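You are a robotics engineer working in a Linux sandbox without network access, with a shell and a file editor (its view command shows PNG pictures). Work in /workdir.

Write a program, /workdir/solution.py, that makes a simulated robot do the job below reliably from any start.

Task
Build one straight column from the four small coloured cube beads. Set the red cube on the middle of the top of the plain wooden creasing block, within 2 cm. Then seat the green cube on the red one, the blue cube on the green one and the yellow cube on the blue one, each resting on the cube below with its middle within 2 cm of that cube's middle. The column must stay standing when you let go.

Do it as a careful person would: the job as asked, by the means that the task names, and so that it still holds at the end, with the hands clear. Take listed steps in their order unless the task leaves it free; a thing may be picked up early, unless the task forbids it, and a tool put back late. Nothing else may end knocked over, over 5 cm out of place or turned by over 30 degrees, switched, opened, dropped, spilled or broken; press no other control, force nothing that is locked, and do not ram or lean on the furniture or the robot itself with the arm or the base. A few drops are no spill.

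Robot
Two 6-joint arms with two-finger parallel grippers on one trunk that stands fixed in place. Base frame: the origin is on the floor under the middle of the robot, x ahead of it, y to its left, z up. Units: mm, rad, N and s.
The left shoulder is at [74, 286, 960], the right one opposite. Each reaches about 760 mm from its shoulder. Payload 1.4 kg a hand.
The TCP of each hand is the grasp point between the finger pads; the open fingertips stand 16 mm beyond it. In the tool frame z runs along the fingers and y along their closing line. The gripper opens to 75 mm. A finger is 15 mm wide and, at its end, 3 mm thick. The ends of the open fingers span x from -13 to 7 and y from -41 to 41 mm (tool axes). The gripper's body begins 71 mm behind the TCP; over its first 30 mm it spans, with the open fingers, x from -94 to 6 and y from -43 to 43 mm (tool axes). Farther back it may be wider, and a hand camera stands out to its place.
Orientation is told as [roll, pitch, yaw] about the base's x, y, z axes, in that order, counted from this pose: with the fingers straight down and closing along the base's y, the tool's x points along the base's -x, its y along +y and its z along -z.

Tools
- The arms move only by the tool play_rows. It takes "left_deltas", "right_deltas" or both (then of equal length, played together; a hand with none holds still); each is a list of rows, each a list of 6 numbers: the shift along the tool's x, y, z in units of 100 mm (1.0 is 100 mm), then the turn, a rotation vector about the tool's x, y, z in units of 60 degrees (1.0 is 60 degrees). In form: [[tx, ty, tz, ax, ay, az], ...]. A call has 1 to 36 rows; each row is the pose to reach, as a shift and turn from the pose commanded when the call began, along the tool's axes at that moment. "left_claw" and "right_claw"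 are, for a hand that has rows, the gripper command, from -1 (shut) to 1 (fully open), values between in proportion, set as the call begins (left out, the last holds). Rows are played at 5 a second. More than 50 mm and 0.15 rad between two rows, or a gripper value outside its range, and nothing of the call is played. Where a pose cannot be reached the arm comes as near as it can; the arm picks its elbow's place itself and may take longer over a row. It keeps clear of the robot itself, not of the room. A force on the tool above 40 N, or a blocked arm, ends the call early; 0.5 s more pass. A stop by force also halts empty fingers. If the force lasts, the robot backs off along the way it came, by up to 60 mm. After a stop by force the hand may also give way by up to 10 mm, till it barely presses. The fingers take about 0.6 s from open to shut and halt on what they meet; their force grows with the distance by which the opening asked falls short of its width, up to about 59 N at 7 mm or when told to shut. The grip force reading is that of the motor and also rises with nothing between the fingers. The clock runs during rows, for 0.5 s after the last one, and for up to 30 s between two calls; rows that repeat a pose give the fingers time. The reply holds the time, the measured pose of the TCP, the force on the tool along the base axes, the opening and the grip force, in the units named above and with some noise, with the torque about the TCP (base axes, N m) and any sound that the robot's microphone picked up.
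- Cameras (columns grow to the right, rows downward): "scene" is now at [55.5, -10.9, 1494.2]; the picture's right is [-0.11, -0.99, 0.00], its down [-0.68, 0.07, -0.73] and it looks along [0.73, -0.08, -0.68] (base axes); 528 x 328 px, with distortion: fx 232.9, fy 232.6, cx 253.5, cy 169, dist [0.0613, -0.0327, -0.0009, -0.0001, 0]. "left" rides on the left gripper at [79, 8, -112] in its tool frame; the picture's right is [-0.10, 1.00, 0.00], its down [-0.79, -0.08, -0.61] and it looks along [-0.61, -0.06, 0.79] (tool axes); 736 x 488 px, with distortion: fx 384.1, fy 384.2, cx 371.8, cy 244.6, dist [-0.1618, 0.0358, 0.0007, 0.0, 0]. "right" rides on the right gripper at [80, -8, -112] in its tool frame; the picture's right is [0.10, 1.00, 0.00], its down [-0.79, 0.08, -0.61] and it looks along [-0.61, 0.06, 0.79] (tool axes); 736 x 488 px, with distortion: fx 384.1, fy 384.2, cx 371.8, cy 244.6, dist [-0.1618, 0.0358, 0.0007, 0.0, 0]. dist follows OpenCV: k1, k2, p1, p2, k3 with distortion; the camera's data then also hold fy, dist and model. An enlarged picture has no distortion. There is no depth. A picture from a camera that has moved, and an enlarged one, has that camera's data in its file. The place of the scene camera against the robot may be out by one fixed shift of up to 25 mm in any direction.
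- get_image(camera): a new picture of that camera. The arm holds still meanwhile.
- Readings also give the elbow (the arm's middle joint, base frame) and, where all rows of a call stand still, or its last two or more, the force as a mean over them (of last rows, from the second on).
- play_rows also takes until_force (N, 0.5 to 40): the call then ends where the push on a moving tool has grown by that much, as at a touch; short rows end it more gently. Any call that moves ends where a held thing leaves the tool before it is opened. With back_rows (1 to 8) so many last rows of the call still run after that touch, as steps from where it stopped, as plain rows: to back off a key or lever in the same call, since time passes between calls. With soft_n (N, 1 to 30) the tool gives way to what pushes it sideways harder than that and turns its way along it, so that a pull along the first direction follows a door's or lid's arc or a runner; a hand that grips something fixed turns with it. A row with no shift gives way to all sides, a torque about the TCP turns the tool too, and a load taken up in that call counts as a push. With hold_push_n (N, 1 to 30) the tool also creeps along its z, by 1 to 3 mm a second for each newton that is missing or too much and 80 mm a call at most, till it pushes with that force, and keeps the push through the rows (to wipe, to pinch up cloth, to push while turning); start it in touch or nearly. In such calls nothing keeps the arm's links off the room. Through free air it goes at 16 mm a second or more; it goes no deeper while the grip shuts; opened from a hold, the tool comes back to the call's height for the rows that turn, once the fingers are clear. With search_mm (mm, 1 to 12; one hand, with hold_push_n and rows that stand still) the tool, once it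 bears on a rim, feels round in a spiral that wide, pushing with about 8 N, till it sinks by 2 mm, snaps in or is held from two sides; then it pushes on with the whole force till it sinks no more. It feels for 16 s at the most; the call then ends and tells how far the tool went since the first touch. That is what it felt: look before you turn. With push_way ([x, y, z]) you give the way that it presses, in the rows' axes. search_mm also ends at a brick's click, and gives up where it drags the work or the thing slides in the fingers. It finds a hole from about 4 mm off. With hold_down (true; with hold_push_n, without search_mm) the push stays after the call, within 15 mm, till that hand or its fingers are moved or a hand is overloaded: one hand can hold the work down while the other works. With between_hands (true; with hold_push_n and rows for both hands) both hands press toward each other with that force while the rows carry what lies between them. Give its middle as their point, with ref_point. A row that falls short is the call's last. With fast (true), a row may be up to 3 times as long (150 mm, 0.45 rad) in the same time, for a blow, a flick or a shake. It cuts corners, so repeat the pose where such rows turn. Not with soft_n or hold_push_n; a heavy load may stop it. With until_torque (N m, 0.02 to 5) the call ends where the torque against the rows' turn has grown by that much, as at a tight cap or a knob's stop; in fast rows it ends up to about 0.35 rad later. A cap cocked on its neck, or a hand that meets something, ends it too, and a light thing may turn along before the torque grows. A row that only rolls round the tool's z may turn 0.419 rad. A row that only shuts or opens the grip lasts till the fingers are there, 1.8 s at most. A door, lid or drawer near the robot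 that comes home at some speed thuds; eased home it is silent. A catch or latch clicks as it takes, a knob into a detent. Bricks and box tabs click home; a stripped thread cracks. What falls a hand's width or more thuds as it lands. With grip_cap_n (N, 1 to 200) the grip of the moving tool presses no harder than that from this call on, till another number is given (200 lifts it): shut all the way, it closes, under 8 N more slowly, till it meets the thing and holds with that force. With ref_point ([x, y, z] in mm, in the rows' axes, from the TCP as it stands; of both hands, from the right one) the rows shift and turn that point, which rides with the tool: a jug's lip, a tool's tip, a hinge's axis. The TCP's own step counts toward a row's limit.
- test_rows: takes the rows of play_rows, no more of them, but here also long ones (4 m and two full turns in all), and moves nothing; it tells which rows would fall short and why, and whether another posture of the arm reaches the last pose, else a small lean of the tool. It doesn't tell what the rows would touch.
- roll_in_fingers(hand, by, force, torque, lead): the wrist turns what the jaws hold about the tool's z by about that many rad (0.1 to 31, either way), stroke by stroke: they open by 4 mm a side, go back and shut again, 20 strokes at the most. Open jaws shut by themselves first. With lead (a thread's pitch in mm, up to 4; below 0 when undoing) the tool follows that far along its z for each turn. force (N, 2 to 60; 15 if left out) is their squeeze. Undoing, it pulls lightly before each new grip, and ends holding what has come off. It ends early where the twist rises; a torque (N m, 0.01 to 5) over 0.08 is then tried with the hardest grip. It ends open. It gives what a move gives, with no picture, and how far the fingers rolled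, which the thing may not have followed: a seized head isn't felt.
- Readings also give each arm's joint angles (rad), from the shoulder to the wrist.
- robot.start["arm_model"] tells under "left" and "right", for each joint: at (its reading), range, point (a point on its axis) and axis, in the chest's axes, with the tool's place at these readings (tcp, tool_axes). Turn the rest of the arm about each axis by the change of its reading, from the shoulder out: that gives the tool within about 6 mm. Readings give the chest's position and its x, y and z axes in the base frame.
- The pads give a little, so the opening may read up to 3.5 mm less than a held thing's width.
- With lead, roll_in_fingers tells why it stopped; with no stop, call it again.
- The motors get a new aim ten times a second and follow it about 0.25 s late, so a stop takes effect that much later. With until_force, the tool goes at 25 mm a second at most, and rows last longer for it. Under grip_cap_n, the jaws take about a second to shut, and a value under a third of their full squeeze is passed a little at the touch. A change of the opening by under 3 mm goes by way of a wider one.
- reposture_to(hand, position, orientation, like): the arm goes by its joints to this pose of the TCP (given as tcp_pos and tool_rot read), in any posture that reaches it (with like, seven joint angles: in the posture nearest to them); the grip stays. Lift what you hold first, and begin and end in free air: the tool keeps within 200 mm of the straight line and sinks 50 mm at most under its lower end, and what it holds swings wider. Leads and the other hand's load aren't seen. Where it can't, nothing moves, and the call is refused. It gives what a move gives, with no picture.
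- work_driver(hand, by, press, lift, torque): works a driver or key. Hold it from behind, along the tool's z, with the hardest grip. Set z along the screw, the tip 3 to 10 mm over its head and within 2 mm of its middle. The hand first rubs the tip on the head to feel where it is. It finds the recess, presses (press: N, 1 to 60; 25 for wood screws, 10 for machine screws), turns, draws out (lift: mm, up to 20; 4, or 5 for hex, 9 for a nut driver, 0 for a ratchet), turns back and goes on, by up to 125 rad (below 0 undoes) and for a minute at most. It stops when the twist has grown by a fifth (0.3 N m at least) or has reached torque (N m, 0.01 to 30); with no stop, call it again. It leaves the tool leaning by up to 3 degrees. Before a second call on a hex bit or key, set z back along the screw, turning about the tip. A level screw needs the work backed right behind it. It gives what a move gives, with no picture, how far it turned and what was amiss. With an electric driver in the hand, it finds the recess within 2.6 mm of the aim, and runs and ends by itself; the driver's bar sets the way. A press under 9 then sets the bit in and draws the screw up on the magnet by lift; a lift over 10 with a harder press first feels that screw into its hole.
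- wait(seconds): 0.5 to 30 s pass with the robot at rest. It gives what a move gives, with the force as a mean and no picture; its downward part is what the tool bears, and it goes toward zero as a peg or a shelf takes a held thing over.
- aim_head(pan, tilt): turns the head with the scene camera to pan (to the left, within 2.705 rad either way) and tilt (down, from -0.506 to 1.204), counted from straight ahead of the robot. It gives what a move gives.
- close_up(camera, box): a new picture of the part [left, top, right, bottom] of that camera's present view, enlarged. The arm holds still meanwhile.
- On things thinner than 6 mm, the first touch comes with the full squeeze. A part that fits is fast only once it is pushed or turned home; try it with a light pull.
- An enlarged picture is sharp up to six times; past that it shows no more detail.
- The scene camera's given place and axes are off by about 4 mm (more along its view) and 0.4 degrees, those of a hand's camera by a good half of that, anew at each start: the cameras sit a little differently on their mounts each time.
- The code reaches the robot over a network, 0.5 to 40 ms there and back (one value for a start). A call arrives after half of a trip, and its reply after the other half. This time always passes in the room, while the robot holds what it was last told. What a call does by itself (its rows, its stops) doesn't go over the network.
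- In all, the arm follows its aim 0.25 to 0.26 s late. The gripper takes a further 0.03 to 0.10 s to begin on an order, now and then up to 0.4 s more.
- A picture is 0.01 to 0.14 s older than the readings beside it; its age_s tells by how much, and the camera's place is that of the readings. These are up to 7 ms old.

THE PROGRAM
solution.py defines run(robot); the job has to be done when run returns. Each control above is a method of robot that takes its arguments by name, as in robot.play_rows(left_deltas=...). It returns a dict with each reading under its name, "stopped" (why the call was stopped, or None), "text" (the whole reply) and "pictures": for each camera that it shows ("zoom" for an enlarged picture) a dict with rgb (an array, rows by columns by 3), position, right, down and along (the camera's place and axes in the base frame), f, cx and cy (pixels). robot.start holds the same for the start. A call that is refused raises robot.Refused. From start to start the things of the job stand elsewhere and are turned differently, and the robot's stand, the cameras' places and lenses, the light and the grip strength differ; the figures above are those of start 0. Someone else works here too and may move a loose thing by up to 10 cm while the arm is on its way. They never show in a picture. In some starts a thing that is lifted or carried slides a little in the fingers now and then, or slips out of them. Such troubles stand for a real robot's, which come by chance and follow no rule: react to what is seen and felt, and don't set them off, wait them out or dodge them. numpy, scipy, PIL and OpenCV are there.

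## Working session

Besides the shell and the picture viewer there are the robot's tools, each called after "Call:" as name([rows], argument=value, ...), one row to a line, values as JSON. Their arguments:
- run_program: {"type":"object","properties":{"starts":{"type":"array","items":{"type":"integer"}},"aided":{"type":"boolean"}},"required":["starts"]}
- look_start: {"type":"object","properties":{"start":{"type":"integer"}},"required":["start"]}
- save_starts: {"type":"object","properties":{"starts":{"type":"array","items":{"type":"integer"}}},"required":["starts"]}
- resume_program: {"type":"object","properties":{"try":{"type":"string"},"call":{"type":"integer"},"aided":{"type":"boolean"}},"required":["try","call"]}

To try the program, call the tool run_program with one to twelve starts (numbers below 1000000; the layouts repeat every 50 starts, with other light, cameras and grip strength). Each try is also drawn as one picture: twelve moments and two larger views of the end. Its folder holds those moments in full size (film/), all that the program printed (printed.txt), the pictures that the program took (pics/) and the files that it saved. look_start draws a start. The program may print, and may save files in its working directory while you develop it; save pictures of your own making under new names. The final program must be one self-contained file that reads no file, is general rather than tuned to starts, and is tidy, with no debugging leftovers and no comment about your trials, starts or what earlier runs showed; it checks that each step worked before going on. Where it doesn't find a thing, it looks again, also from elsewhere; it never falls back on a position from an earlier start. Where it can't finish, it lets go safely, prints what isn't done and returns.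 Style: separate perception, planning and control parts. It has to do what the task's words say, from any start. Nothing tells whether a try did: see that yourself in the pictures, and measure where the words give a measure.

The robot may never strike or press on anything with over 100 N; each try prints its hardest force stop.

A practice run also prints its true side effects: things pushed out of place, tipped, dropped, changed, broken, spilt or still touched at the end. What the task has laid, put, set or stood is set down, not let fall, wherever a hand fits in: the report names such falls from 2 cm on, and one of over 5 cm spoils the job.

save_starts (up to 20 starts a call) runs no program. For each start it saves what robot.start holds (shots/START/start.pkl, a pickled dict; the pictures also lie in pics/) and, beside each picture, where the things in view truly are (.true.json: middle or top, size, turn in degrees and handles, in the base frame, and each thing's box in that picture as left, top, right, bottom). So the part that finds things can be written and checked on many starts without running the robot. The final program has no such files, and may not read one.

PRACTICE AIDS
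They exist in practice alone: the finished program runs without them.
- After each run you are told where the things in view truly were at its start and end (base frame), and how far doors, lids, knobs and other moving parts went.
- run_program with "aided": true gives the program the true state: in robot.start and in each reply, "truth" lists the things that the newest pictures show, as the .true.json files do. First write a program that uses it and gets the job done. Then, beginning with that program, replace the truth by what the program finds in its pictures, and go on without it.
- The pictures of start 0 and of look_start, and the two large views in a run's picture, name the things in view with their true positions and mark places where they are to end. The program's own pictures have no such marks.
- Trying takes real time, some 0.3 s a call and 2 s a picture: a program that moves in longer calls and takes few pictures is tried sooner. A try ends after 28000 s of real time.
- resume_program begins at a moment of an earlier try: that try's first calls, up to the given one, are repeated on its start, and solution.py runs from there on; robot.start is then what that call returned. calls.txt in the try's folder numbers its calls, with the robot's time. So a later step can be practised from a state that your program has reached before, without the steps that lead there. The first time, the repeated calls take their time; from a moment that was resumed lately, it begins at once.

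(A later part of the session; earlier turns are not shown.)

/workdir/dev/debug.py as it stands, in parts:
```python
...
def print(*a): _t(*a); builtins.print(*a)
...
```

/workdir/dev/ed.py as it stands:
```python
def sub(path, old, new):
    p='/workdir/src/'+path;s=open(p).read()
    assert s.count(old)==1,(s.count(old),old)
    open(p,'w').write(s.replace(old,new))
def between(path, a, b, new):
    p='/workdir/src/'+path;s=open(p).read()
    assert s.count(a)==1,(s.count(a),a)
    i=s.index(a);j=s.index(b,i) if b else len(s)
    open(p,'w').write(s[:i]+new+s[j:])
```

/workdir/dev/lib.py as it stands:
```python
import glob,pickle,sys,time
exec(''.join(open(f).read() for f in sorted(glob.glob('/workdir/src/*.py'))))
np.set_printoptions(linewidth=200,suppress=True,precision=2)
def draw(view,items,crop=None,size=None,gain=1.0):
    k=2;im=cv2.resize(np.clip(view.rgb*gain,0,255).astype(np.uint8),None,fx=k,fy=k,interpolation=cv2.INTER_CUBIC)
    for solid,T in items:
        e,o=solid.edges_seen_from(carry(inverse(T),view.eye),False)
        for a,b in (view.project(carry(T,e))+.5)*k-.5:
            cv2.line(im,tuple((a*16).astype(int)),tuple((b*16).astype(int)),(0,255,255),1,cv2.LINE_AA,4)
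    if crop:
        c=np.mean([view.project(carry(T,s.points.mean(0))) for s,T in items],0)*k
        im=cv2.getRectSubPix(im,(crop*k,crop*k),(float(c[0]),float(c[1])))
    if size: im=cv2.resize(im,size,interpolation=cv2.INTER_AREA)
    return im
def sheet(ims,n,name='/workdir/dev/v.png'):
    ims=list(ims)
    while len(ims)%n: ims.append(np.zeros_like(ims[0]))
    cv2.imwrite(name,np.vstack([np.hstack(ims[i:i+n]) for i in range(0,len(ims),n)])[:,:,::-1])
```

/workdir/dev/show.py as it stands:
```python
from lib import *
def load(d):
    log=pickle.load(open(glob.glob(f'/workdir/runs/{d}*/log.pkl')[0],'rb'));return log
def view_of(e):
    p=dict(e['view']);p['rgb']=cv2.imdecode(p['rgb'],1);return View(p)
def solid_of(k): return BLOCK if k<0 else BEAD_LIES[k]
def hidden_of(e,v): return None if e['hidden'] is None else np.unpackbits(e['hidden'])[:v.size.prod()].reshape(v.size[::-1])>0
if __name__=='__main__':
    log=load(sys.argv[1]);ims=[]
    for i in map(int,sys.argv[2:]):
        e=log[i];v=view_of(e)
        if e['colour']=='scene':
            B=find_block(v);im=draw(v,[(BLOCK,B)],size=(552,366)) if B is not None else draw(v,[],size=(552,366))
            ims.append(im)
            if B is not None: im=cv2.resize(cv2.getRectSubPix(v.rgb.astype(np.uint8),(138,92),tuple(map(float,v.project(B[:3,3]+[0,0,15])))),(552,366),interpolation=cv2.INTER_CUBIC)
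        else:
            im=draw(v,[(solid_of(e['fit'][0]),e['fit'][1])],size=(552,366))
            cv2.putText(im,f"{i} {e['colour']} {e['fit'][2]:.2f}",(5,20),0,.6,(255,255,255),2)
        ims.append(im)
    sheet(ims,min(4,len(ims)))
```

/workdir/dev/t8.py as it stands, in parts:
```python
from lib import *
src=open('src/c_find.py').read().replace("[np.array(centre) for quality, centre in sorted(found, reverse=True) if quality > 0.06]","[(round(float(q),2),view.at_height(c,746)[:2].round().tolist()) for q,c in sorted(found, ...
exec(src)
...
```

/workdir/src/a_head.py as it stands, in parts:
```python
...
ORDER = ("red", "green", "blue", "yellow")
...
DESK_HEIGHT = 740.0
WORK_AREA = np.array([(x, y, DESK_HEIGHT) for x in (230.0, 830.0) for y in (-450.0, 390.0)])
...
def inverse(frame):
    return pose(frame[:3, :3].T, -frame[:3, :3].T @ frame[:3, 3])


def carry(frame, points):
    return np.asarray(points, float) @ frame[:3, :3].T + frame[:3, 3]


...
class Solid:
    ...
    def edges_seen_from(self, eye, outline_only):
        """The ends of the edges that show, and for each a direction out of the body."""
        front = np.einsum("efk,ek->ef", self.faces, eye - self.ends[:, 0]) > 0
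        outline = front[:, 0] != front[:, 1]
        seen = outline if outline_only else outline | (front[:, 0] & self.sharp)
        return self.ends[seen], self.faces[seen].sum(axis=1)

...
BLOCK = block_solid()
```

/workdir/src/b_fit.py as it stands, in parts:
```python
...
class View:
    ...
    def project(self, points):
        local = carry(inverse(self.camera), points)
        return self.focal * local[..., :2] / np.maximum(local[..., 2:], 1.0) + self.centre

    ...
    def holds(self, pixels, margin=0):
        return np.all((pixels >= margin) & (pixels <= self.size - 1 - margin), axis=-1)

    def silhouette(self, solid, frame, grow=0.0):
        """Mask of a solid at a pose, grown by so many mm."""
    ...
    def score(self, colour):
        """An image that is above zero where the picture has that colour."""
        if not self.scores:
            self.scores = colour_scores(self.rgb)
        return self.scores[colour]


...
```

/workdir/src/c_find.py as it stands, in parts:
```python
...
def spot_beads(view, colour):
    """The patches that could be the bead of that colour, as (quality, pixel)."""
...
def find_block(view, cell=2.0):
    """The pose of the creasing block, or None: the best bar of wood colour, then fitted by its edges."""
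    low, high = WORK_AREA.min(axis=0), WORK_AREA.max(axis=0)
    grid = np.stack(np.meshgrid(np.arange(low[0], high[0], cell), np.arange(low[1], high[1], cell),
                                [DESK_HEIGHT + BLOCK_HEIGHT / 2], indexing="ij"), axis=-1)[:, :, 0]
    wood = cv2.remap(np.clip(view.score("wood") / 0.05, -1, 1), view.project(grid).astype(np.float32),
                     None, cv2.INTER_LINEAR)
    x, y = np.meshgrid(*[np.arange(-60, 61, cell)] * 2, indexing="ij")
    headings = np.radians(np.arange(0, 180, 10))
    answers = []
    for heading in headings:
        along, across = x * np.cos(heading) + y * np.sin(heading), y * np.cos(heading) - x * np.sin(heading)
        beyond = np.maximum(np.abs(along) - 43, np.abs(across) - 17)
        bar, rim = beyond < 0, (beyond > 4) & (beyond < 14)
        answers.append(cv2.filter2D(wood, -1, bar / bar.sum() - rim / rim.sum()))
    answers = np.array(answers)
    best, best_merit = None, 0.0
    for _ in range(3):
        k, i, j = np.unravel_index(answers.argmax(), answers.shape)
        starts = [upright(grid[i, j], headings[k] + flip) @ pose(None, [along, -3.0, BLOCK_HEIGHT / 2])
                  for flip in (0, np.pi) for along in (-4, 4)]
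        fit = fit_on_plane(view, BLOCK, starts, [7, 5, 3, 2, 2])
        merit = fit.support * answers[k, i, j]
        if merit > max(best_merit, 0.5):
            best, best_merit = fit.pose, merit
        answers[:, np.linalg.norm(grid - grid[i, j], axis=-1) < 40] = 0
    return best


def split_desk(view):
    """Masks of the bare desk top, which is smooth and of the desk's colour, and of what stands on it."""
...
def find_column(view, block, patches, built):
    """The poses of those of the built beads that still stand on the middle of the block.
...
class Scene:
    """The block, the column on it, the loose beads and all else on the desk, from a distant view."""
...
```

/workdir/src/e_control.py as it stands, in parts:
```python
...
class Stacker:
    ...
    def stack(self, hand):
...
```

View /workdir/dev/v.png

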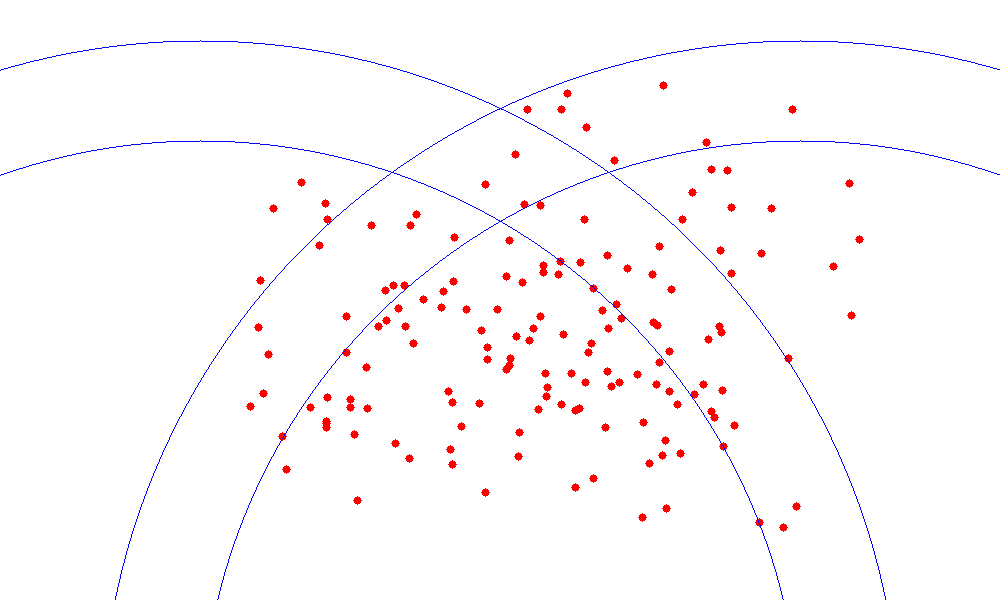

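```bash
cd /workdir && grep -n -A22 "plan yellow fetch" runs/014_start0/trace.txt | cut -c1-260 | head -34; sed -n '240,248p' runs/014_start0/calls.txt | cut -c1-200; grep -B3 -A12 "STOPPED call 82" runs/014_start33/trace.txt | cut -c1-250;  grep -B14 "STOPPED call 82" runs/014_start33/trace.txt | cut -c1-250
```

```text
288:plan yellow fetch right cost 5.5 radial 689 lean 50 swing -13 skew 30 ()
289-plan yellow direct right cost 5.9 radial 689 lean 50 swing -13 skew 30 ()
290-  right n22 at [ 737.8 -170.3  887.2] moved [398.9 229.  -96.9] lag [ 1.  -2.2 17.2] lean 52 gap 30.3 F [-5. -3.  2.] hw [ 5 11  6  5] ld [ 5 11 -6 -5] 
291-  right n5 at [ 719.7 -174.1  774.4] moved [ -18.    -3.8 -112.8] lag [-17.   -6.  -33.6] lean 46 gap 30.3 F [17.  4. -4.] hw [ 5 11  6  5] ld [ 3 11  6 -5] SHORT
292-  right n4 at [ 746.3 -166.1  846.1] moved [26.6  8.  71.6] lag [ 9.6  2.  38.1] lean 54 gap 30.3 F [-12.  -4.  -0.] hw [5 6 4 5] ld [ 4 -6 -4 -5] SHORT
293-Looking again, as the right arm fell short of its goal.
294-STOPPED call 245 stopped in row 5 (right hand): the force on the tool passed its limit at 40 N (the readings are from after the stop); the commanded pose is now the measured one
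295-  right n6 at [ 720.3 -174.7  826.6] moved [-26.1  -8.6 -19.4] lag [-26.1  -8.6 -93.4] lean 46 gap 30.3 F [-8. -2. -7.] hw [ 5 11  6  5] ld [ 5 11 -6  5] SHORT
296-Looking again, as the right arm was stopped: stopped in row 5 (right hand): the force on the tool passed its limit at 40 N (the readings are from after the stop); the commanded pose is now the measured one.
297-STOPPED call 246 stopped in row 4 (right hand): the force on the tool passed its limit at 40 N (the readings are from after the stop); the commanded pose is now the measured one
298-  right n6 at [ 704.1 -176.3  841.6] moved [-16.2  -1.7  14.9] lag [-16.2  -1.7 -78.4] lean 43 gap 30.3 F [-6. -2. -5.] hw [ 5 11  6  5] ld [  2 -11  -6   5] SHORT
299-Looking again, as the right arm was stopped: stopped in row 4 (right hand): the force on the tool passed its limit at 40 N (the readings are from after the stop); the commanded pose is now the measured one.
300-STOPPED call 247 stopped in row 3 (right hand): the force on the tool passed its limit at 40 N (the readings are from after the stop); the commanded pose is now the measured one
301-  right n6 at [ 698.3 -179.5  860.6] moved [-5.8 -3.1 19. ] lag [ -5.8  -3.1 -59.4] lean 42 gap 30.3 F [ 7.  2. -2.] hw [ 5 11  6  5] ld [  5 -11  -6   5] SHORT
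302-Looking again, as the right arm was stopped: stopped in row 3 (right hand): the force on the tool passed its limit at 40 N (the readings are from after the stop); the commanded pose is now the measured one.
303-STOPPED call 248 stopped in row 3 (right hand): the force on the tool passed its limit at 40 N (the readings are from after the stop); the commanded pose is now the measured one
304-  right n5 at [ 685.6 -180.4  848.4] moved [-12.8  -0.9 -12.2] lag [-12.8  -0.9 -71.6] lean 39 gap 30.3 F [ 9.  3. -1.] hw [ 5 11  6  5] ld [  2 -11   6   5] SHORT
305-Looking again, as the right arm was stopped: stopped in row 3 (right hand): the force on the tool passed its limit at 40 N (the readings are from after the stop); the commanded pose is now the measured one.
306-STOPPED call 249 stopped in row 3 (right hand): the force on the tool passed its limit at 40 N (the readings are from after the stop); the commanded pose is now the measured one
307-  right n5 at [ 669.5 -185.3  835.5] moved [-16.1  -4.9 -12.9] lag [-16.1  -4.9 -84.5] lean 35 gap 30.3 F [ 4.  2. -2.] hw [ 5 11  6  5] ld [ 4 11 -6  5] SHORT
308-Looking again, as the right arm was stopped: stopped in row 3 (right hand): the force on the tool passed its limit at 40 N (the readings are from after the stop); the commanded pose is now the measured one.
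309-STOPPED call 250 stopped in row 3 (right hand): the force on the tool passed its limit at 40 N (the readings are from after the stop); the commanded pose is now the measured one
310-  right n6 at [ 646.8 -189.2  815.8] moved [-22.6  -3.9 -19.8] lag [ -22.6   -3.9 -104.2] lean 29 gap 30.3 F [-6. -1. -4.] hw [ 5 11  6  5] ld [ 5 11  6  5] SHORT
240 246.1 s close_up
241 246.1 s close_up
242 254.4 s play_rows
243 255.9 s play_rows
244 257.2 s play_rows
245 259.3 s play_rows
246 260.7 s play_rows
247 261.8 s play_rows
248 262.8 s play_rows
  right n3 at [597.5 -26.1 749.1] moved [-3.3 -0.3 -6. ] lag [3.7 0.8 9. ] lean 51 gap 29.9 F [ 0. -0.  2.] hw [ 4 17 12  9] ld [ 0 17 12 -9] 
    fit#35 green k0 sup 0.92 at [598.3 -27.2 752.2] d [-0.3  0.3  0.3] tilt [-3.5  0.1] drot [ 0.2 -0.1 -0.2] f2269
  > error [ 0.1  1.7 -0.4] rot [0.7 0.1 0.3]
STOPPED call 82 stopped in row 1 (right hand): the held thing left the tool; the commanded pose is now the measured one
  right n7 at [597.9 -26.7 749. ] moved [0.9 0.  0.3] lag [4.1 0.2 8.9] lean 51 gap 11.5 F [ 1. -0.  1.] hw [ 4 17 12  9] ld [ 1 17 10 -7] SHORT
Looking again, as the right arm was stopped: stopped in row 1 (right hand): the held thing left the tool; the commanded pose is now the measured one.
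  right n4 at [597.9 -26.7 748.9] moved [ 0.   0.  -0.1] lag [ 0.   0.  -0.1] lean 51 gap 11.5 F [-0. -0.  1.] hw [ 4 17 12  9] ld [ 1 17 10 -7] 
  right n8 at [595.  -28.6 864.2] moved [ -2.9  -1.9 115.3] lag [ -2.9  -1.9 -14.8] lean 50 gap 11.5 F [-0.  0. -4.] hw [ 5 11  6  5] ld [  3 -11  -6   5] 
  right n14 at [335.2  71.8 875.1] moved [-259.9  100.4   10.9] lag [ 0.2  1.9 -3.9] lean 45 gap 11.5 F [ 3.  3. -0.] hw [ 5 11  6  5] ld [  5 -11   6  -5] 
  right n7 at [335.3  72.4 781. ] moved [  0.1   0.6 -94.2] lag [0.3 2.4 7. ] lean 45 gap 11.5 F [-0.  0.  2.] hw [ 5 11  6  5] ld [ 3 11  6 -5] 
  right n3 at [334.8  72.  777. ] moved [-0.5 -0.4 -3.9] lag [-0.2  2.   6.1] lean 45 gap 11.5 F [-0.  1.  2.] hw [ 5 11  6  5] ld [ 3 11  6 -5] 
  right n3 at [334.7  73.1 774. ] moved [-0.2  1.1 -3.1] lag [-0.3  3.1  6. ] lean 45 gap 11.5 F [ 1. -0.  2.] hw [ 5 11  7  5] ld [ 1 11  7 -5] 
  right n3 at [335.   72.8 770.4] moved [ 0.3 -0.3 -3.6] lag [-0.   2.8  5.4] lean 45 gap 11.5 F [ 0. -0.  3.] hw [ 5 11  7  5] ld [ 3 11  7 -5] 
  right n3 at [335.   73.2 767.9] moved [ 0.   0.4 -2.5] lag [-0.   3.2  5.9] lean 45 gap 11.5 F [0. 0. 2.] hw [ 5 11  8  5] ld [ 1 11  8 -5] 
  right n3 at [334.8  72.6 764.5] moved [-0.2 -0.6 -3.3] lag [-0.2  2.6  5.6] lean 45 gap 11.5 F [-0. -0.  3.] hw [ 5 11  8  5] ld [ 3 11  8 -5] 
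  right n3 at [334.6  71.5 761.9] moved [-0.2 -1.  -2.6] lag [-0.4  1.6  5.9] lean 45 gap 11.5 F [ 1. -0.  2.] hw [ 5 11  8  5] ld [ 3 11  6 -5] 
    fit#31 green k0 sup 0.91 at [599.4 -27.9 753.3] d [-0.7  2.   1.4] tilt [-3.6  0.1] drot [ 0.1 -0.2  0.2] f2241
  > error [-2.1  2.9 -0.8] rot [1.2 0.3 0.2]
  right n4 at [595.5 -29.3 758. ] moved [-1.4  0.3  8.6] lag [-1.5 -1.3 -9.5] lean 51 gap 29.9 F [ 4.  1. -2.] hw [ 4 19 10  7] ld [ -1 -19  10   7] 
    fit#32 green k0 sup 0.90 at [599.7 -28.1 753.4] d [ 0.3 -0.2  0.1] tilt [-3.5  0.4] drot [-0.2  0.1  0.3] f2227
  > error [-2.5  4.5  7.5] rot [ 1.2  0.1 -0. ]
  right n5 at [602.4 -26.  760.3] moved [7.2 4.2 2.7] lag [ 1.6 -1.2  6.8] lean 51 gap 29.9 F [-5. -1.  2.] hw [ 4 17  7  7] ld [ 2 17 -7  7] 
    fit#33 green k0 sup 0.89 at [598.8 -27.5 752.1] d [-0.9  0.6 -1.3] tilt [-3.4  0.3] drot [ 0.1  0.1 -0.1] f2249
  > error [ 0.2 -3.5 10.9] rot [ 0.6 -0.   0.1]
  right n4 at [601.2 -24.7 755.3] moved [-0.8  2.  -4.9] lag [ 5.5  0.9 11.5] lean 51 gap 29.9 F [ 0. -1.  2.] hw [ 4 17 12  9] ld [ 1 17 12 -9] 
    fit#34 green k0 sup 0.91 at [598.6 -27.5 751.9] d [-0.2  0.  -0.2] tilt [-3.4  0.2] drot [ 0.1 -0.   0.1] f2260
  > error [ 1.2 -2.2  6.1] rot [ 0.4 -0.1  0.1]
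  right n3 at [597.5 -26.1 749.1] moved [-3.3 -0.3 -6. ] lag [3.7 0.8 9. ] lean 51 gap 29.9 F [ 0. -0.  2.] hw [ 4 17 12  9] ld [ 0 17 12 -9] 
    fit#35 green k0 sup 0.92 at [598.3 -27.2 752.2] d [-0.3  0.3  0.3] tilt [-3.5  0.1] drot [ 0.2 -0.1 -0.2] f2269
  > error [ 0.1  1.7 -0.4] rot [0.7 0.1 0.3]
STOPPED call 82 stopped in row 1 (right hand): the held thing left the tool; the commanded pose is now the measured one
```

```bash
cd /workdir && grep -B12 "is not in the fingers" runs/014_start22/trace.txt | cut -c1-200; grep -n "SURVEY" runs/014_start22/trace.txt | cut -c1-260
```

```text
plan green direct right cost 8.9 radial 695 lean 51 swing 19 skew 45 (array([-7.3, 12.5,  7.5]),)
  right n7 at [695.  -19.1 797.9] moved [ 3.6 17.7 -2.6] lag [-8.  -4.3  9.5] lean 51 gap 30.7 F [-8. -2.  1.] hw [ 5 11  6  5] ld [-5 11 -6  5] 
    fit#89 green k0 sup 0.85 at [695.8 -19.2 751.1] d [ 1.1 -1.9 -2.3] tilt [-2.   0.8] drot [-0.2  0.2 -0.6] f2070
  > error [-0.1 -1.1 49.7] rot [ 0.7 -0.1  0. ]
  right n7 at [697.3 -15.1 770.8] moved [  2.9   4.2 -27.1] lag [-6.5 -7.1  8.6] lean 51 gap 30.7 F [-5. -2.  2.] hw [ 3 11  6  5] ld [ 3 11 -6  5] 
    fit#90 green k0 sup 0.86 at [695.4 -14.8 751.5] d [-0.5  4.4  0.3] tilt [-1.9  0.8] drot [ 0.   0.  -0.2] f2171
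  > error [ 1.7 -1.2 22.1] rot [ 0.1 -0.5  0.5]
  right n4 at [694.8 -14.5 750.4] moved [ -2.    0.9 -20.3] lag [-9.5 -8.5 -0.9] lean 51 gap 30.7 F [ 3.  1. -1.] hw [ 3 11  3  2] ld [ 3 11  3 -2] 
    fit#91 green k0 sup 0.81 at [694.2 -14.2 752.2] d [-1.2  0.6  0.7] tilt [-2.3  0.5] drot [ 0.3 -0.4 -0.5] f2243
  > error [-0.6 -1.1  0.9] rot [-0.4  0.5  0.6]
  right n7 at [697.7 -13.  759.2] moved [3.8 1.9 9.2] lag [-6.5 -7.   7.9] lean 51 gap 0.1 F [1. 0. 1.] hw [ 4 11  3  2] ld [ 4 11 -3  2] 
  right n4 at [692.9 -14.8 779.5] moved [-4.8 -1.8 20.3] lag [-11.3  -8.8  -9.7] lean 50 gap 0.1 F [ 2.  0. -2.] hw [ 4 22  3  2] ld [  4 -22  -3   2] 
Looking again, as the green bead is not in the fingers.
--
  > error [-0.8 -1.9 26.2] rot [-0.1 -0.1  0.3]
  right n5 at [709.1 -56.4 754.6] moved [ -2.2   0.9 -19.7] lag [-4.7 -9.8 26.1] lean 50 gap 30.4 F [-8. -3.  0.] hw [ 6  6 12 10] ld [  6   6  12 -10] 
    fit#190 yellow k0 sup 0.89 at [709.3 -56.1 751. ] d [-0.9  0.6 -0.2] tilt [-2.1  0.8] drot [ 0.1 -0.  -0.2] f2262
  > error [-1.3  0.7  6.5] rot [0.7 0.5 0.2]
  right n3 at [712.6 -54.9 757.7] moved [4.2 1.9 3.2] lag [-3.8 -9.8 26.3] lean 51 gap 30.4 F [-11.  -3.   3.] hw [7 6 3 2] ld [ 7  6 -3  2] 
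    fit#191 yellow k0 sup 0.89 at [710.2 -55.4 751.2] d [0.9 0.7 0.3] tilt [-2.   0.8] drot [-0.   0.1 -0.1] f2246
  > error [ 0.2 -1.7  9.6] rot [0.2 0.2 0.3]
  right n3 at [709.9 -56.  747.2] moved [ -2.   -0.7 -10.7] lag [ -6.8 -11.7  15.8] lean 50 gap 30.3 F [ 9.  3. -1.] hw [8 9 3 2] ld [ 8 -9  3 -2] 
    fit#192 yellow k0 sup 0.87 at [709.6 -55.2 752. ] d [-0.6  0.2  0.8] tilt [-2.2  0.8] drot [ 0.  -0.2 -0.4] f2251
  > error [-1.4  0.8 -2.1] rot [0.7 0.6 0.7]
  right n7 at [712.2 -54.2 749. ] moved [3.3 1.9 2.1] lag [-4.6 -9.8 17.6] lean 51 gap 0.1 F [ 8.  2. -1.] hw [8 9 3 2] ld [ 8 -9  3 -2] 
  right n4 at [705.4 -56.6 783.1] moved [-6.8 -2.5 34.1] lag [-11.4 -12.3   4.1] lean 50 gap 0.1 F [-0. -1. -1.] hw [ 8  9 12  2] ld [ 8 -9 12  2] 
Looking again, as the yellow bead is not in the fingers.
5:SURVEY#0 block [520.3 -74.2] -69 column 0 [] loose {'red': [489.0, 153.0, 746.0], 'green': [702.0, -30.0, 746.0], 'blue': [468.0, -217.0, 746.0], 'yellow': [719.0, -70.0, 746.0]}
152:SURVEY#67 block [521.5 -73.5] 112 column 1 [array([523.3, -73.6])] loose {'green': [702.0, -30.0, 746.0], 'blue': [468.0, -217.0, 746.0], 'yellow': [719.0, -70.0, 746.0]}
220:SURVEY#86 block [521.5 -73.6] 111 column 1 [array([523.3, -73.6])] loose {'green': [702.0, -30.0, 746.0], 'blue': [468.0, -217.0, 746.0], 'yellow': [719.0, -70.0, 746.0]}
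255:SURVEY#92 block [521.5 -73.5] 112 column 1 [array([523.2, -73.6])] loose {'green': [695.0, -37.0, 746.0], 'blue': [468.0, -217.0, 746.0], 'yellow': [719.0, -70.0, 746.0]}
324:SURVEY#119 block [521.6 -73.5] 112 column 2 [array([522.5, -74.3])] loose {'blue': [468.0, -217.0, 746.0], 'yellow': [719.0, -70.0, 746.0]}
471:SURVEY#185 block [521.7 -73.4] 112 column 3 [array([525.2, -73.6])] loose {'yellow': [719.0, -70.0, 746.0]}
511:SURVEY#193 block [521.8 -73.3] 112 column 3 [array([525.1, -73.6])] loose {'yellow': [702.0, -72.0, 746.0]}
```

```bash
cd /workdir && sed -n '36,150p' runs/014_start22/trace.txt | grep -v "fit#" | cut -c1-170 | sed 's/ lean.*gap [0-9.]*//' | head -64
```

```text
  right n6 at [517.  -61.8 808.1] moved [ 1.  12.5 -1.1] lag [ 1.5 -0.5  6.3] F [ 0. -1.  2.] hw [ 4 12  6  5] ld [ 4 12  6 -5] 
  > error [ 1.3 -1.4 36.8] rot [-0.2  0.2  0. ]
  right n6 at [517.3 -60.5 787.6] moved [  0.9   1.3 -20.6] lag [3.  0.1 6.4] F [ 1. -0.  2.] hw [ 4 12  6  5] ld [ 3 12  6 -5] 
  > error [ 2.9 -0.8 16.1] rot [-0.2  0.9  0.1]
  right n4 at [513.5 -61.7 777.5] moved [-3.3 -1.  -9.9] lag [ 1.8 -0.9  5.5] F [ 0. -1.  2.] hw [ 4 12  6  5] ld [ 3 12  6 -5] 
  > error [-1.2 -0.8  5.9] rot [ 0.1  0.6 -0.1]
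  right n4 at [516.6 -58.8 775.5] moved [ 3.8  2.9 -1.7] lag [-0.1 -1.4  3.2] F [-1. -1.  1.] hw [ 4 12  4  5] ld [ 4 12 -4 -5] 
  > error [2.5 0.6 3.6] rot [-0.   0.4 -0.4]
  right n4 at [514.2 -60.7 777.6] moved [-1.9 -1.5  2.1] lag [ 0.8 -1.3 -5.6] F [ 3.  2. -2.] hw [ 4 14  8  2] ld [  4 -14   8   2] 
  > error [-0.5  0.3  5.2] rot [0.2 0.8 0.6]
  right n5 at [513.3 -61.2 773.1] moved [-0.2 -0.5 -4.1] lag [2.7 0.4 6.4] F [-0. -0.  2.] hw [ 4 14  8  2] ld [ 0 14  8 -2] 
  > error [-2.  -0.   1.8] rot [ 0.1 -0.5  0.6]
  right n6 at [513.8 -61.2 779.7] moved [1.1 0.1 6.4] lag [-4.1 -4.1 -9.4] F [ 1.  1. -2.] hw [ 4 13  8  3] ld [  1 -13  -3   3] 
  > error [-1.   0.2  7.3] rot [0.3 0.6 0.3]
  right n5 at [516.8 -59.4 776.7] moved [ 3.3  1.8 -2.9] lag [-1.5 -1.7  2.1] F [-3. -2.  1.] hw [ 4 13  8  3] ld [-1 13 -8 -3] 
  > error [2.4 0.7 5.1] rot [ 0.1  0.5 -0.4]
  right n4 at [513.3 -61.9 777.2] moved [-2.8 -2.6  0.5] lag [-1.6 -1.9 -6.6] F [ 3.  2. -2.] hw [ 4 14  5  3] ld [  1 -14   5  -3] 
  > error [-1.9  0.3  4.7] rot [ 0.   0.4 -0.4]
  right n5 at [514.4 -62.1 773.7] moved [ 1.9 -0.4 -3. ] lag [-1.8 -1.4  2.8] F [-2. -2.  2.] hw [ 4 15  8  3] ld [ 0 15 -8 -3] 
  > error [-3.   0.3  1.8] rot [-0.2 -3.  -1. ]
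  right n6 at [515.8 -61.1 779.4] moved [2.2 1.1 5.7] lag [ -4.1  -2.5 -10.5] F [ 0. -0. -3.] hw [ 4 17  8  2] ld [ -2 -17  -8   2] 
  > error [-1.5  0.6  6.7] rot [-0.2 -3.7 -1. ]
  right n6 at [515.2 -61.9 771.9] moved [ 0.3 -0.8 -7.4] lag [-2.1 -0.5  1.9] F [-3. -2.  1.] hw [ 4 13  9  4] ld [-3 13 -9 -4] 
  > error [-2.4  0.5  0.2] rot [-0.6 -3.2 -1.8]
  right n6 at [515.4 -61.8 778.8] moved [0.6 0.7 7. ] lag [ -5.   -2.2 -10.3] F [-0. -1. -2.] hw [ 4 13  9  2] ld [ -2 -13  -9   2] 
  > error [-2.5  0.9  6.1] rot [ 0.  -3.4 -0.3]
  right n4 at [518.5 -61.4 781. ] moved [3.9 0.5 2.3] lag [-0.7  0.5  3.6] F [-3. -1.  1.] hw [ 4 14  9  6] ld [-4 14 -9  6] 
  > error [3.2 0.5 9.2] rot [ 0.2 -0.   0.5]
  right n5 at [514.  -62.7 772.9] moved [-3.8 -1.1 -8. ] lag [1.2 3.  5.3] F [-2. -2.  3.] hw [ 5 14  6  4] ld [-5 14  6 -4] 
  > error [-3.3 -0.3  1.5] rot [ 0.  -2.7 -0.1]
  right n6 at [515.  -63.6 779.8] moved [ 1.4 -0.2  6.8] lag [ -5.2  -2.2 -10.1] F [-2. -1. -1.] hw [ 5 13  5  2] ld [ -3 -13  -5   2] 
  > error [-3.4 -0.3  7.4] rot [ 0.2 -3.1  0.4]
  right n5 at [517.2 -62.7 780.3] moved [2.8 1.  0.5] lag [-2.1 -0.5  2.9] F [-5. -2.  2.] hw [ 5 15  5  2] ld [-1 15 -5  2] 
  > error [-1.  -0.4  8.6] rot [ 0.1 -3.4  0. ]
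  right n3 at [517.6 -62.2 775.7] moved [ 1.1  0.3 -4.5] lag [-3.3 -1.2  2.7] F [-6. -4.  2.] hw [ 5 15  5  6] ld [-3 15 -5 -6] 
  > error [ 0.2 -0.4  3.9] rot [ 0.  -3.2 -0.1]
  right n3 at [518.5 -61.6 773.1] moved [ 1.3  0.8 -2.3] lag [-2.1 -0.8  2.6] F [-3. -2.  1.] hw [ 5 15  5  6] ld [-2 15  0 -6] 
  > error [ 0.8 -0.3  1.4] rot [-0.2 -3.2 -0.9]
  right n3 at [519.1 -61.3 772.9] moved [ 1.5  0.3 -0.1] lag [-0.6 -0.5  3.6] F [-2.  0.  1.] hw [ 5 15  5  6] ld [-1 14  5 -6] 
  > error [ 1.9 -0.3  1.3] rot [-0.1 -3.7 -1. ]
  right n6 at [520.2 -60.7 780.1] moved [1.7 0.5 7.4] lag [ -5.1  -3.2 -10.7] F [-0.  0. -2.] hw [ 5 15  3  4] ld [ -1 -15  -3   4] 
  > error [ 2.7 -0.3  7.6] rot [ 0.  -3.5 -0.1]
  right n5 at [519.6 -59.7 777.9] moved [ 0.1  1.1 -1.9] lag [ 0.9 -0.   1.8] F [1. 0. 0.] hw [ 5 15  4  2] ld [ 0  6  4 -2] 
  > error [ 2.9 -0.3  5.9] rot [ 0.3 -4.2  0.3]
  right n4 at [518.1 -60.2 780.9] moved [-0.7 -0.5  3.3] lag [-0.8 -2.5 -6.8] F [ 2.  2. -1.] hw [ 5 14  4  2] ld [  2 -14   4  -2] 
  > error [ 0.9 -0.6  8.3] rot [ 0.1 -4.6 -0.1]
  right n6 at [516.5 -59.6 775.9] moved [-1.1  0.6 -4.8] lag [3.4 0.  6.7] F [-1. -1.  2.] hw [ 5 14  4  2] ld [ 1 14  4 -2] 
  > error [0.3 0.4 4.1] rot [ 0.  -4.5 -0. ]
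  right n3 at [515.8 -59.7 773.8] moved [-0.  -0.2 -1.9] lag [2.9 0.5 7.1] F [0. 1. 1.] hw [ 5 14  5  5] ld [ 0 14  5 -5] 
  > error [-0.5  0.3  2. ] rot [-0.2 -4.3 -0.8]
  right n3 at [515.5 -60.3 771.9] moved [ 0.3 -0.6 -1.8] lag [1.9 0.1 6.7] F [-2. -1.  3.] hw [ 5 14  5  6] ld [ 1 14  4 -6] 
  > error [-1.4  0.2  0.2] rot [-0.1 -4.  -0.3]
  right n3 at [516.3 -60.  771.8] moved [1.3 0.4 0.1] lag [2.8 0.4 7.9] F [-1. -0.  3.] hw [ 5 14  5  6] ld [ 1 14  2 -6] 
  right n4 at [516.4 -59.6 771.9] moved [0.  0.4 0.1] lag [2.8 0.8 8. ] F [-1. -1.  1.] hw [ 5 14  5  6] ld [-1 14  2 -4] 
  right n4 at [510.8 -63.4 798.3] moved [-5.6 -3.7 26.4] lag [-2.8 -3.  -8.6] F [-1. -1. -3.] hw [ 5 17  3  6] ld [  1 -17  -3   6] 
seated red [1.8 0.5 0.3]
  right n7 at [511.8 -62.9 909.2] moved [  1.7   0.4 111. ] lag [ -1.8  -2.5 -10.8] F [ 0. -1. -3.] hw [ 5 11  6  5] ld [  1 -11  -6   5] 
  right n19 at [ 339.  -399.2  985. ] moved [-172.7 -336.3   75.8] lag [-1.   0.8 -0. ] F [-1.  1. -2.] hw [ 5 11  6  5] ld [ -5 -11   6   5] 
```

```bash
cd /workdir && grep SURVEY runs/014_start0/trace.txt | cut -c1-120; cat > dev/t14.py <<'E'
from show import *
import show
log=load('014_start0')
e=log[87];v=view_of(e);B=find_block(v);print(B[:3,3])
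k=5
c=v.project(B[:3,3])
x0,y0=int(c[0]-70),int(c[1]-70)
im=cv2.resize(v.rgb[y0:y0+140,x0:x0+140].astype(np.uint8),None,fx=k,fy=k,interpolation=cv2.INTER_CUBIC)
w=cv2.resize(np.clip(128+v.score('wood')[y0:y0+140,x0:x0+140]*1200,0,255).astype(np.uint8),None,fx=k,fy=k);w=np.dstack([w]*3)
im2=im.copy()
ed,o=BLOCK.edges_seen_from(carry(inverse(B),v.eye),False)
for a,b in (v.project(carry(B,ed))-[x0,y0]+.5)*k-.5: cv2.line(im2,tuple(a.astype(int)),tuple(b.astype(int)),(0,255,255),1)
sheet([im,im2,w],3)
E
rm -f dev/v.png; python3 dev/t14.py
```

```text
SURVEY#0 block [ 478.8 -270.3] -42 column 0 [] loose {'red': [432.0, -161.0, 746.0], 'green': [693.0, -90.0, 746.0], 'bl
SURVEY#25 block [ 478.7 -270.2] -42 column 1 [array([ 478.8, -271.5])] loose {'green': [693.0, -90.0, 746.0], 'blue': [5
SURVEY#62 block [ 478.7 -270.3] -42 column 2 [array([ 479.6, -272.7])] loose {'blue': [569.0, -226.0, 746.0], 'yellow': 
SURVEY#87 block [ 468.1 -261.1] -42 column 2 [array([ 475.6, -269.9])] loose {'blue': [479.0, -273.0, 794.0], 'yellow': 
SURVEY#114 block [ 475.9 -267.9] -42 column 3 [array([ 479.1, -273. ])] loose {'yellow': [736.0, -168.0, 746.0]}
[ 475.78 -267.8   764.  ]
```

View /workdir/dev/v.png

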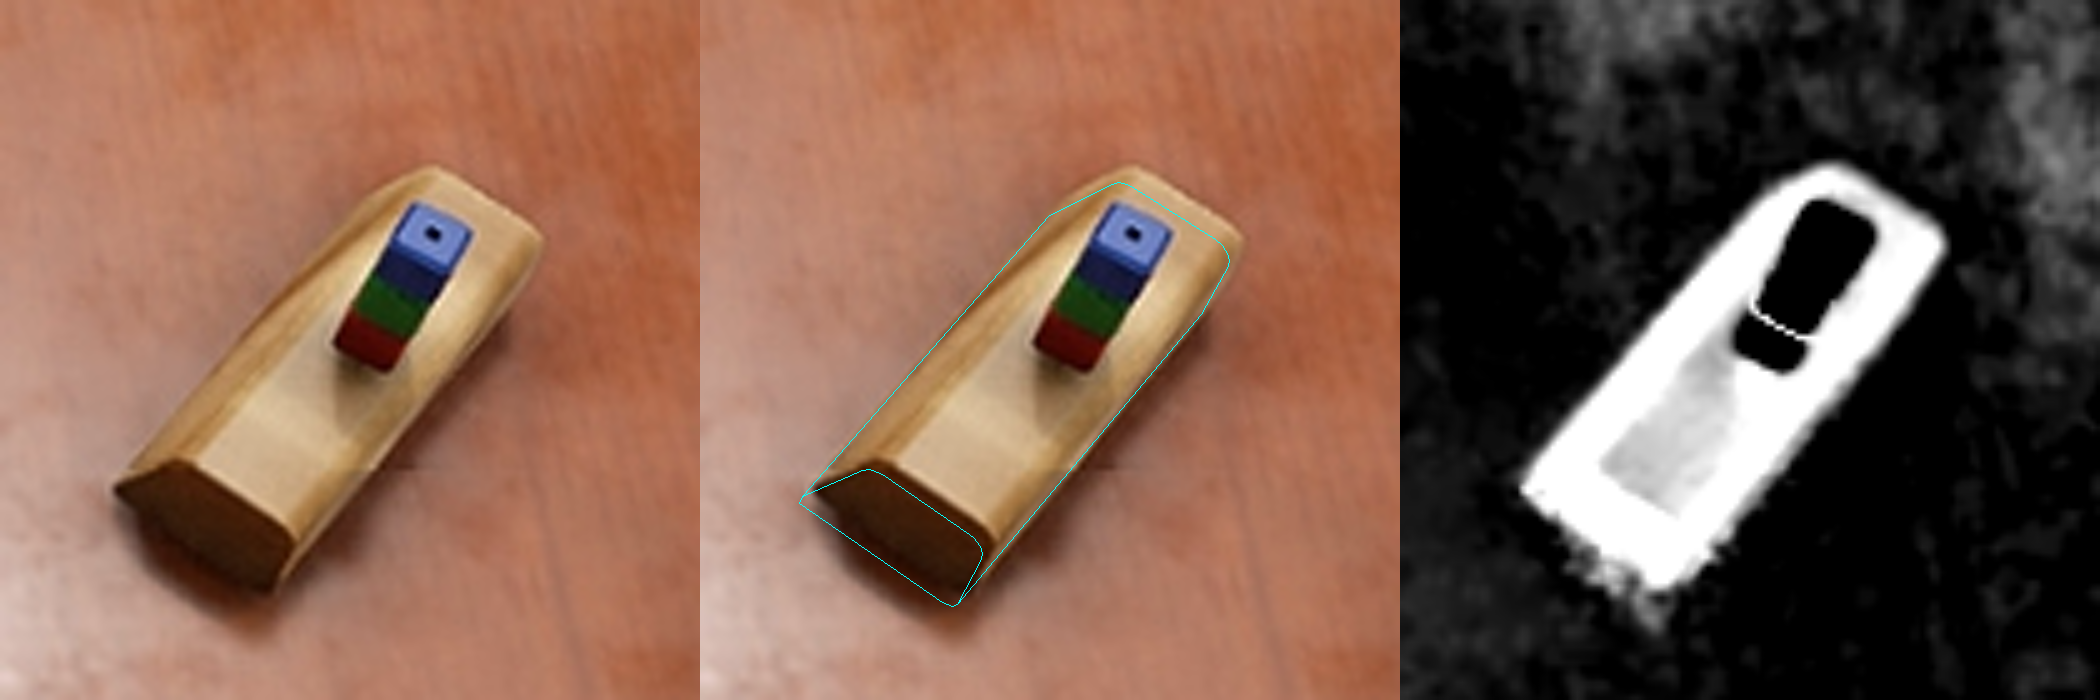

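```bash
cd /workdir && cat > dev/p1.py <<'E'
from ed import *
sub('c_find.py','for flip in (0, np.pi) for along in (-4, 4)]','for flip in (0, np.pi) for along in range(-15, 16, 5)]')
E
python3 dev/p1.py; cat > dev/t15.py <<'E'
from show import *
for d in sorted(glob.glob('/workdir/runs/01[024]*')+glob.glob('/workdir/runs/009*')):
    try: log=pickle.load(open(d+'/log.pkl','rb'))
    except Exception: continue
    B0=None;out=[];t=time.time()
    for i,e in enumerate(log):
        if e['colour']!='scene': continue
        v=view_of(e);B=find_block(v)
        if B is None: out.append('None');continue
        if B0 is None: B0=B
        q=carry(inverse(B0),B[:3,3])
        col=find_column(v,B,{c:spot_beads(v,c) for c in ORDER},e['built'])
        out.append(f"#{i}({q[0]:.0f},{q[1]:.0f}) {len(col)}/{e['built']}"+(str(carry(inverse(B),col[-1][:3,3])[:2].round().astype(int)) if col else ''))
    print(d.split('/')[-1],' '.join(out),f'{(time.time()-t)/max(len(out),1):.1f}s')
E
python3 dev/t15.py
```

```text
009_start39 #0(-0,0) 0/0 #50(2,-1) 1/1[ 0 -1] #76(2,-1) 2/2[ 0 -2] #77(2,-1) 0/0 #78(2,-1) 0/0 #79(2,-1) 0/0 #80(2,-1) 0/0 #81(2,-1) 0/0 #82(2,-1) 0/0 #83(2,-1) 0/0 #84(2,-1) 0/0 1.4s
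010_start29 #0(0,0) 0/0 1.3s
010_start36 #0(0,-0) 0/0 1.3s
010_start39 #0(-0,0) 0/0 2.0s
010_start4 #0(-0,0) 0/0 1.6s
012_start39 #0(0,-0) 0/0 #28(-0,-0) 1/1[ 0 -3] #53(0,0) 2/2[ 0 -3] #80(0,0) 3/3[-1 -2] #111(0,0) 4/4[ 0 -1] 1.5s
012_start4 #0(0,-0) 0/0 #33(-0,0) 1/1[ 5 -1] #66(-0,-0) 2/2[ 6 -3] #100(-0,-0) 3/3[ 6 -3] #127(-0,-0) 4/4[ 5 -2] 1.3s
014_start0 #0(0,-0) 0/0 #25(-0,-0) 1/1[ 1 -1] #62(-0,-0) 2/2[ 2 -1] #87(-0,-0) 3/3[ 2 -1] #114(0,0) 3/3[ 2 -2] 1.5s
014_start14 #0(0,0) 0/0 #25(0,-0) 1/1[ 0 -1] #49(-0,0) 2/2[ 0 -1] #81(0,0) 3/3[ 1 -1] #127(0,0) 4/4[ 2 -1] 1.7s
014_start22 #0(0,0) 0/0 #67(-0,-0) 1/1[1 3] #86(-0,0) 1/1[1 3] #92(-0,0) 1/1[1 3] #119(-0,-0) 2/2[1 2] #185(-0,0) 3/3[1 5] #193(-0,0) 3/3[1 5] 1.5s
014_start33 #0(0,-0) 0/0 #25(-0,-0) 1/1[-1  1] #36(-0,0) 1/1[-1  1] #83(-0,-0) 2/2[0 0] #110(0,0) 3/3[-1  0] #146(0,3) 4/4[1 2] 1.5s
```

```bash
cd /workdir && cat > dev/t16.py <<'E'
from show import *
ims=[]
for d in sys.argv[1:]:
    log=load(d);e=[x for x in log if x['colour']=='scene'][0];v=view_of(e);B=find_block(v)
    s=Scene(v,B,0,{c:[] for c in ORDER})
    im=cv2.resize(v.rgb.astype(np.uint8),(900,int(900*v.size[1]/v.size[0])))
    top=np.zeros((im.shape[0],700,3),np.uint8);k=im.shape[0]/680
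    H=np.zeros((170,140))
    for x,y,z in s.clutter:
        i,j=int((870-x)/5),int((430-y)/5)
        if 0<=i<140 and 0<=j<170: H[j,i]=max(H[j,i],z-735)
    top=cv2.applyColorMap((H.T*2.2).astype(np.uint8),cv2.COLORMAP_JET)[:,:,::-1].copy()
    for c,p in s.loose.items(): cv2.circle(top,(int((430-p[1,3])/5),int((870-p[0,3])/5)),1,(255,255,255),-1)
    ims+=[im,cv2.resize(top,im.shape[1::-1],interpolation=cv2.INTER_NEAREST)]
sheet(ims,2)
E
rm -f dev/v.png; python3 dev/t16.py 014_start33 014_start0
```

```text
(no output)
```

View /workdir/dev/v.png

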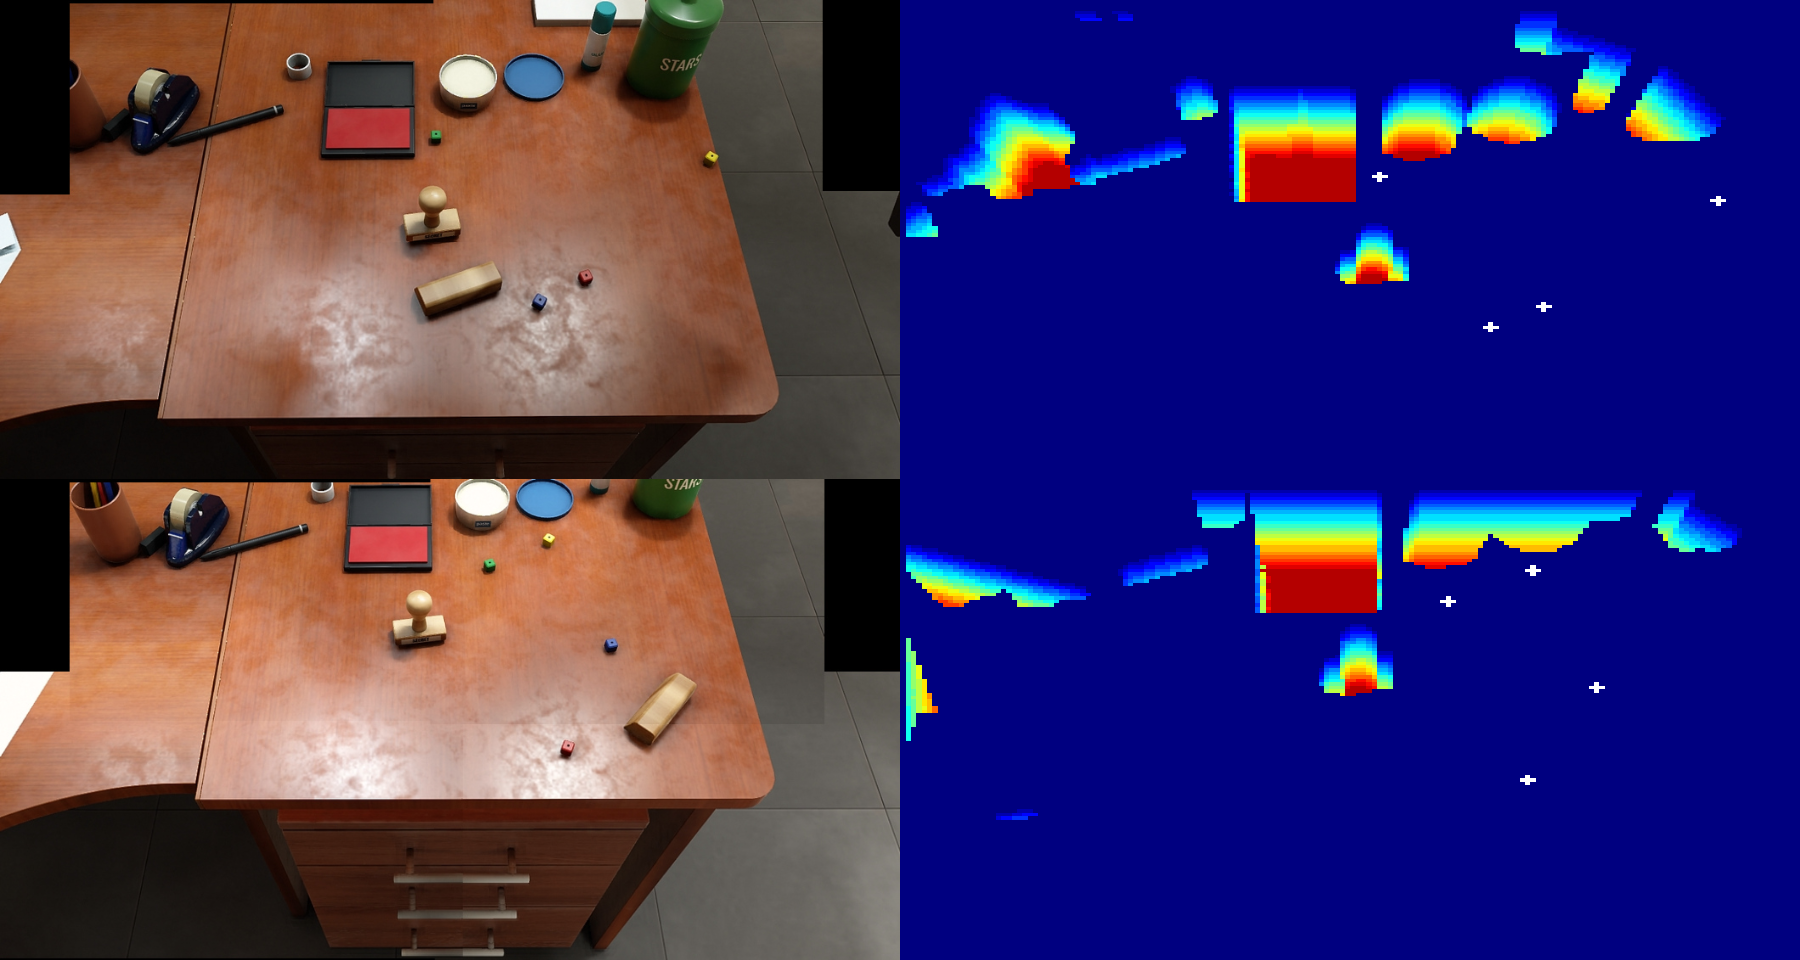

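```bash
cd /workdir && cat > dev/p2.py <<'E'
from ed import *
between('c_find.py','def map_desk(','def resting_height','''def ink_pad(view):
    """Mask of the open ink pad, which is told by its wide red cushion in a dark case."""
    red = (view.score("red") > 0).astype(np.uint8)
    labels = cv2.connectedComponents(cv2.dilate(red | (view.score("dark") > 0), np.ones((7, 7))))[1]
    return np.isin(labels, labels[cv2.erode(red, np.ones((31, 31))) > 0])


def map_desk(view, known, cell=5.0):
    """Points that fill all that may stand on the desk besides the known things, and points on bare desk.

    Seen from one place, a thing may reach as high as its outline lets it; the ink pad is known to be flat.
    """
    bare, clutter = split_desk(view)
    flat = ink_pad(view)
    unknown = clutter & ~flat
    for solid, frame in known:
        unknown &= ~view.silhouette(solid, frame, grow=7.0)
    unknown = cv2.morphologyEx(unknown.astype(np.uint8), cv2.MORPH_OPEN, np.ones((7, 7))) > 0
    low, high = WORK_AREA.min(axis=0) - 40, WORK_AREA.max(axis=0) + 40
    heights = np.arange(0, 125, cell)
    grid = np.stack(np.meshgrid(np.arange(low[0], high[0], cell), np.arange(low[1], high[1], cell),
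                                DESK_HEIGHT + heights, indexing="ij"), axis=-1)
    pixels = np.round(view.project(grid)).astype(int)
    column, row = np.moveaxis(np.clip(pixels, 0, view.size - 1), -1, 0)
    shown = view.holds(pixels[:, :, :1])
    # A thing may be wider than its foot, so the outline is widened before it is followed upward.
    outline = unknown | ~(bare | clutter)
    widened = cv2.dilate(outline.astype(np.uint8), np.ones((7, 7))) > 0
    founded = (cv2.dilate(unknown.astype(np.uint8), np.ones((7, 7))) > 0)[row, column][:, :, :1]
    filled = founded & np.logical_and.accumulate(widened[row, column], axis=2) & outline[row, column]
    filled |= np.logical_and.accumulate(flat[row, column], axis=2) & (heights < 16.0)
    return grid[filled & shown], grid[:, :, 0][(bare[row, column] & shown)[:, :, 0]]


''')
E
python3 dev/p2.py; rm -f dev/v.png; python3 dev/t16.py 014_start33 014_start0 014_start22
```

```text
(no output)
```

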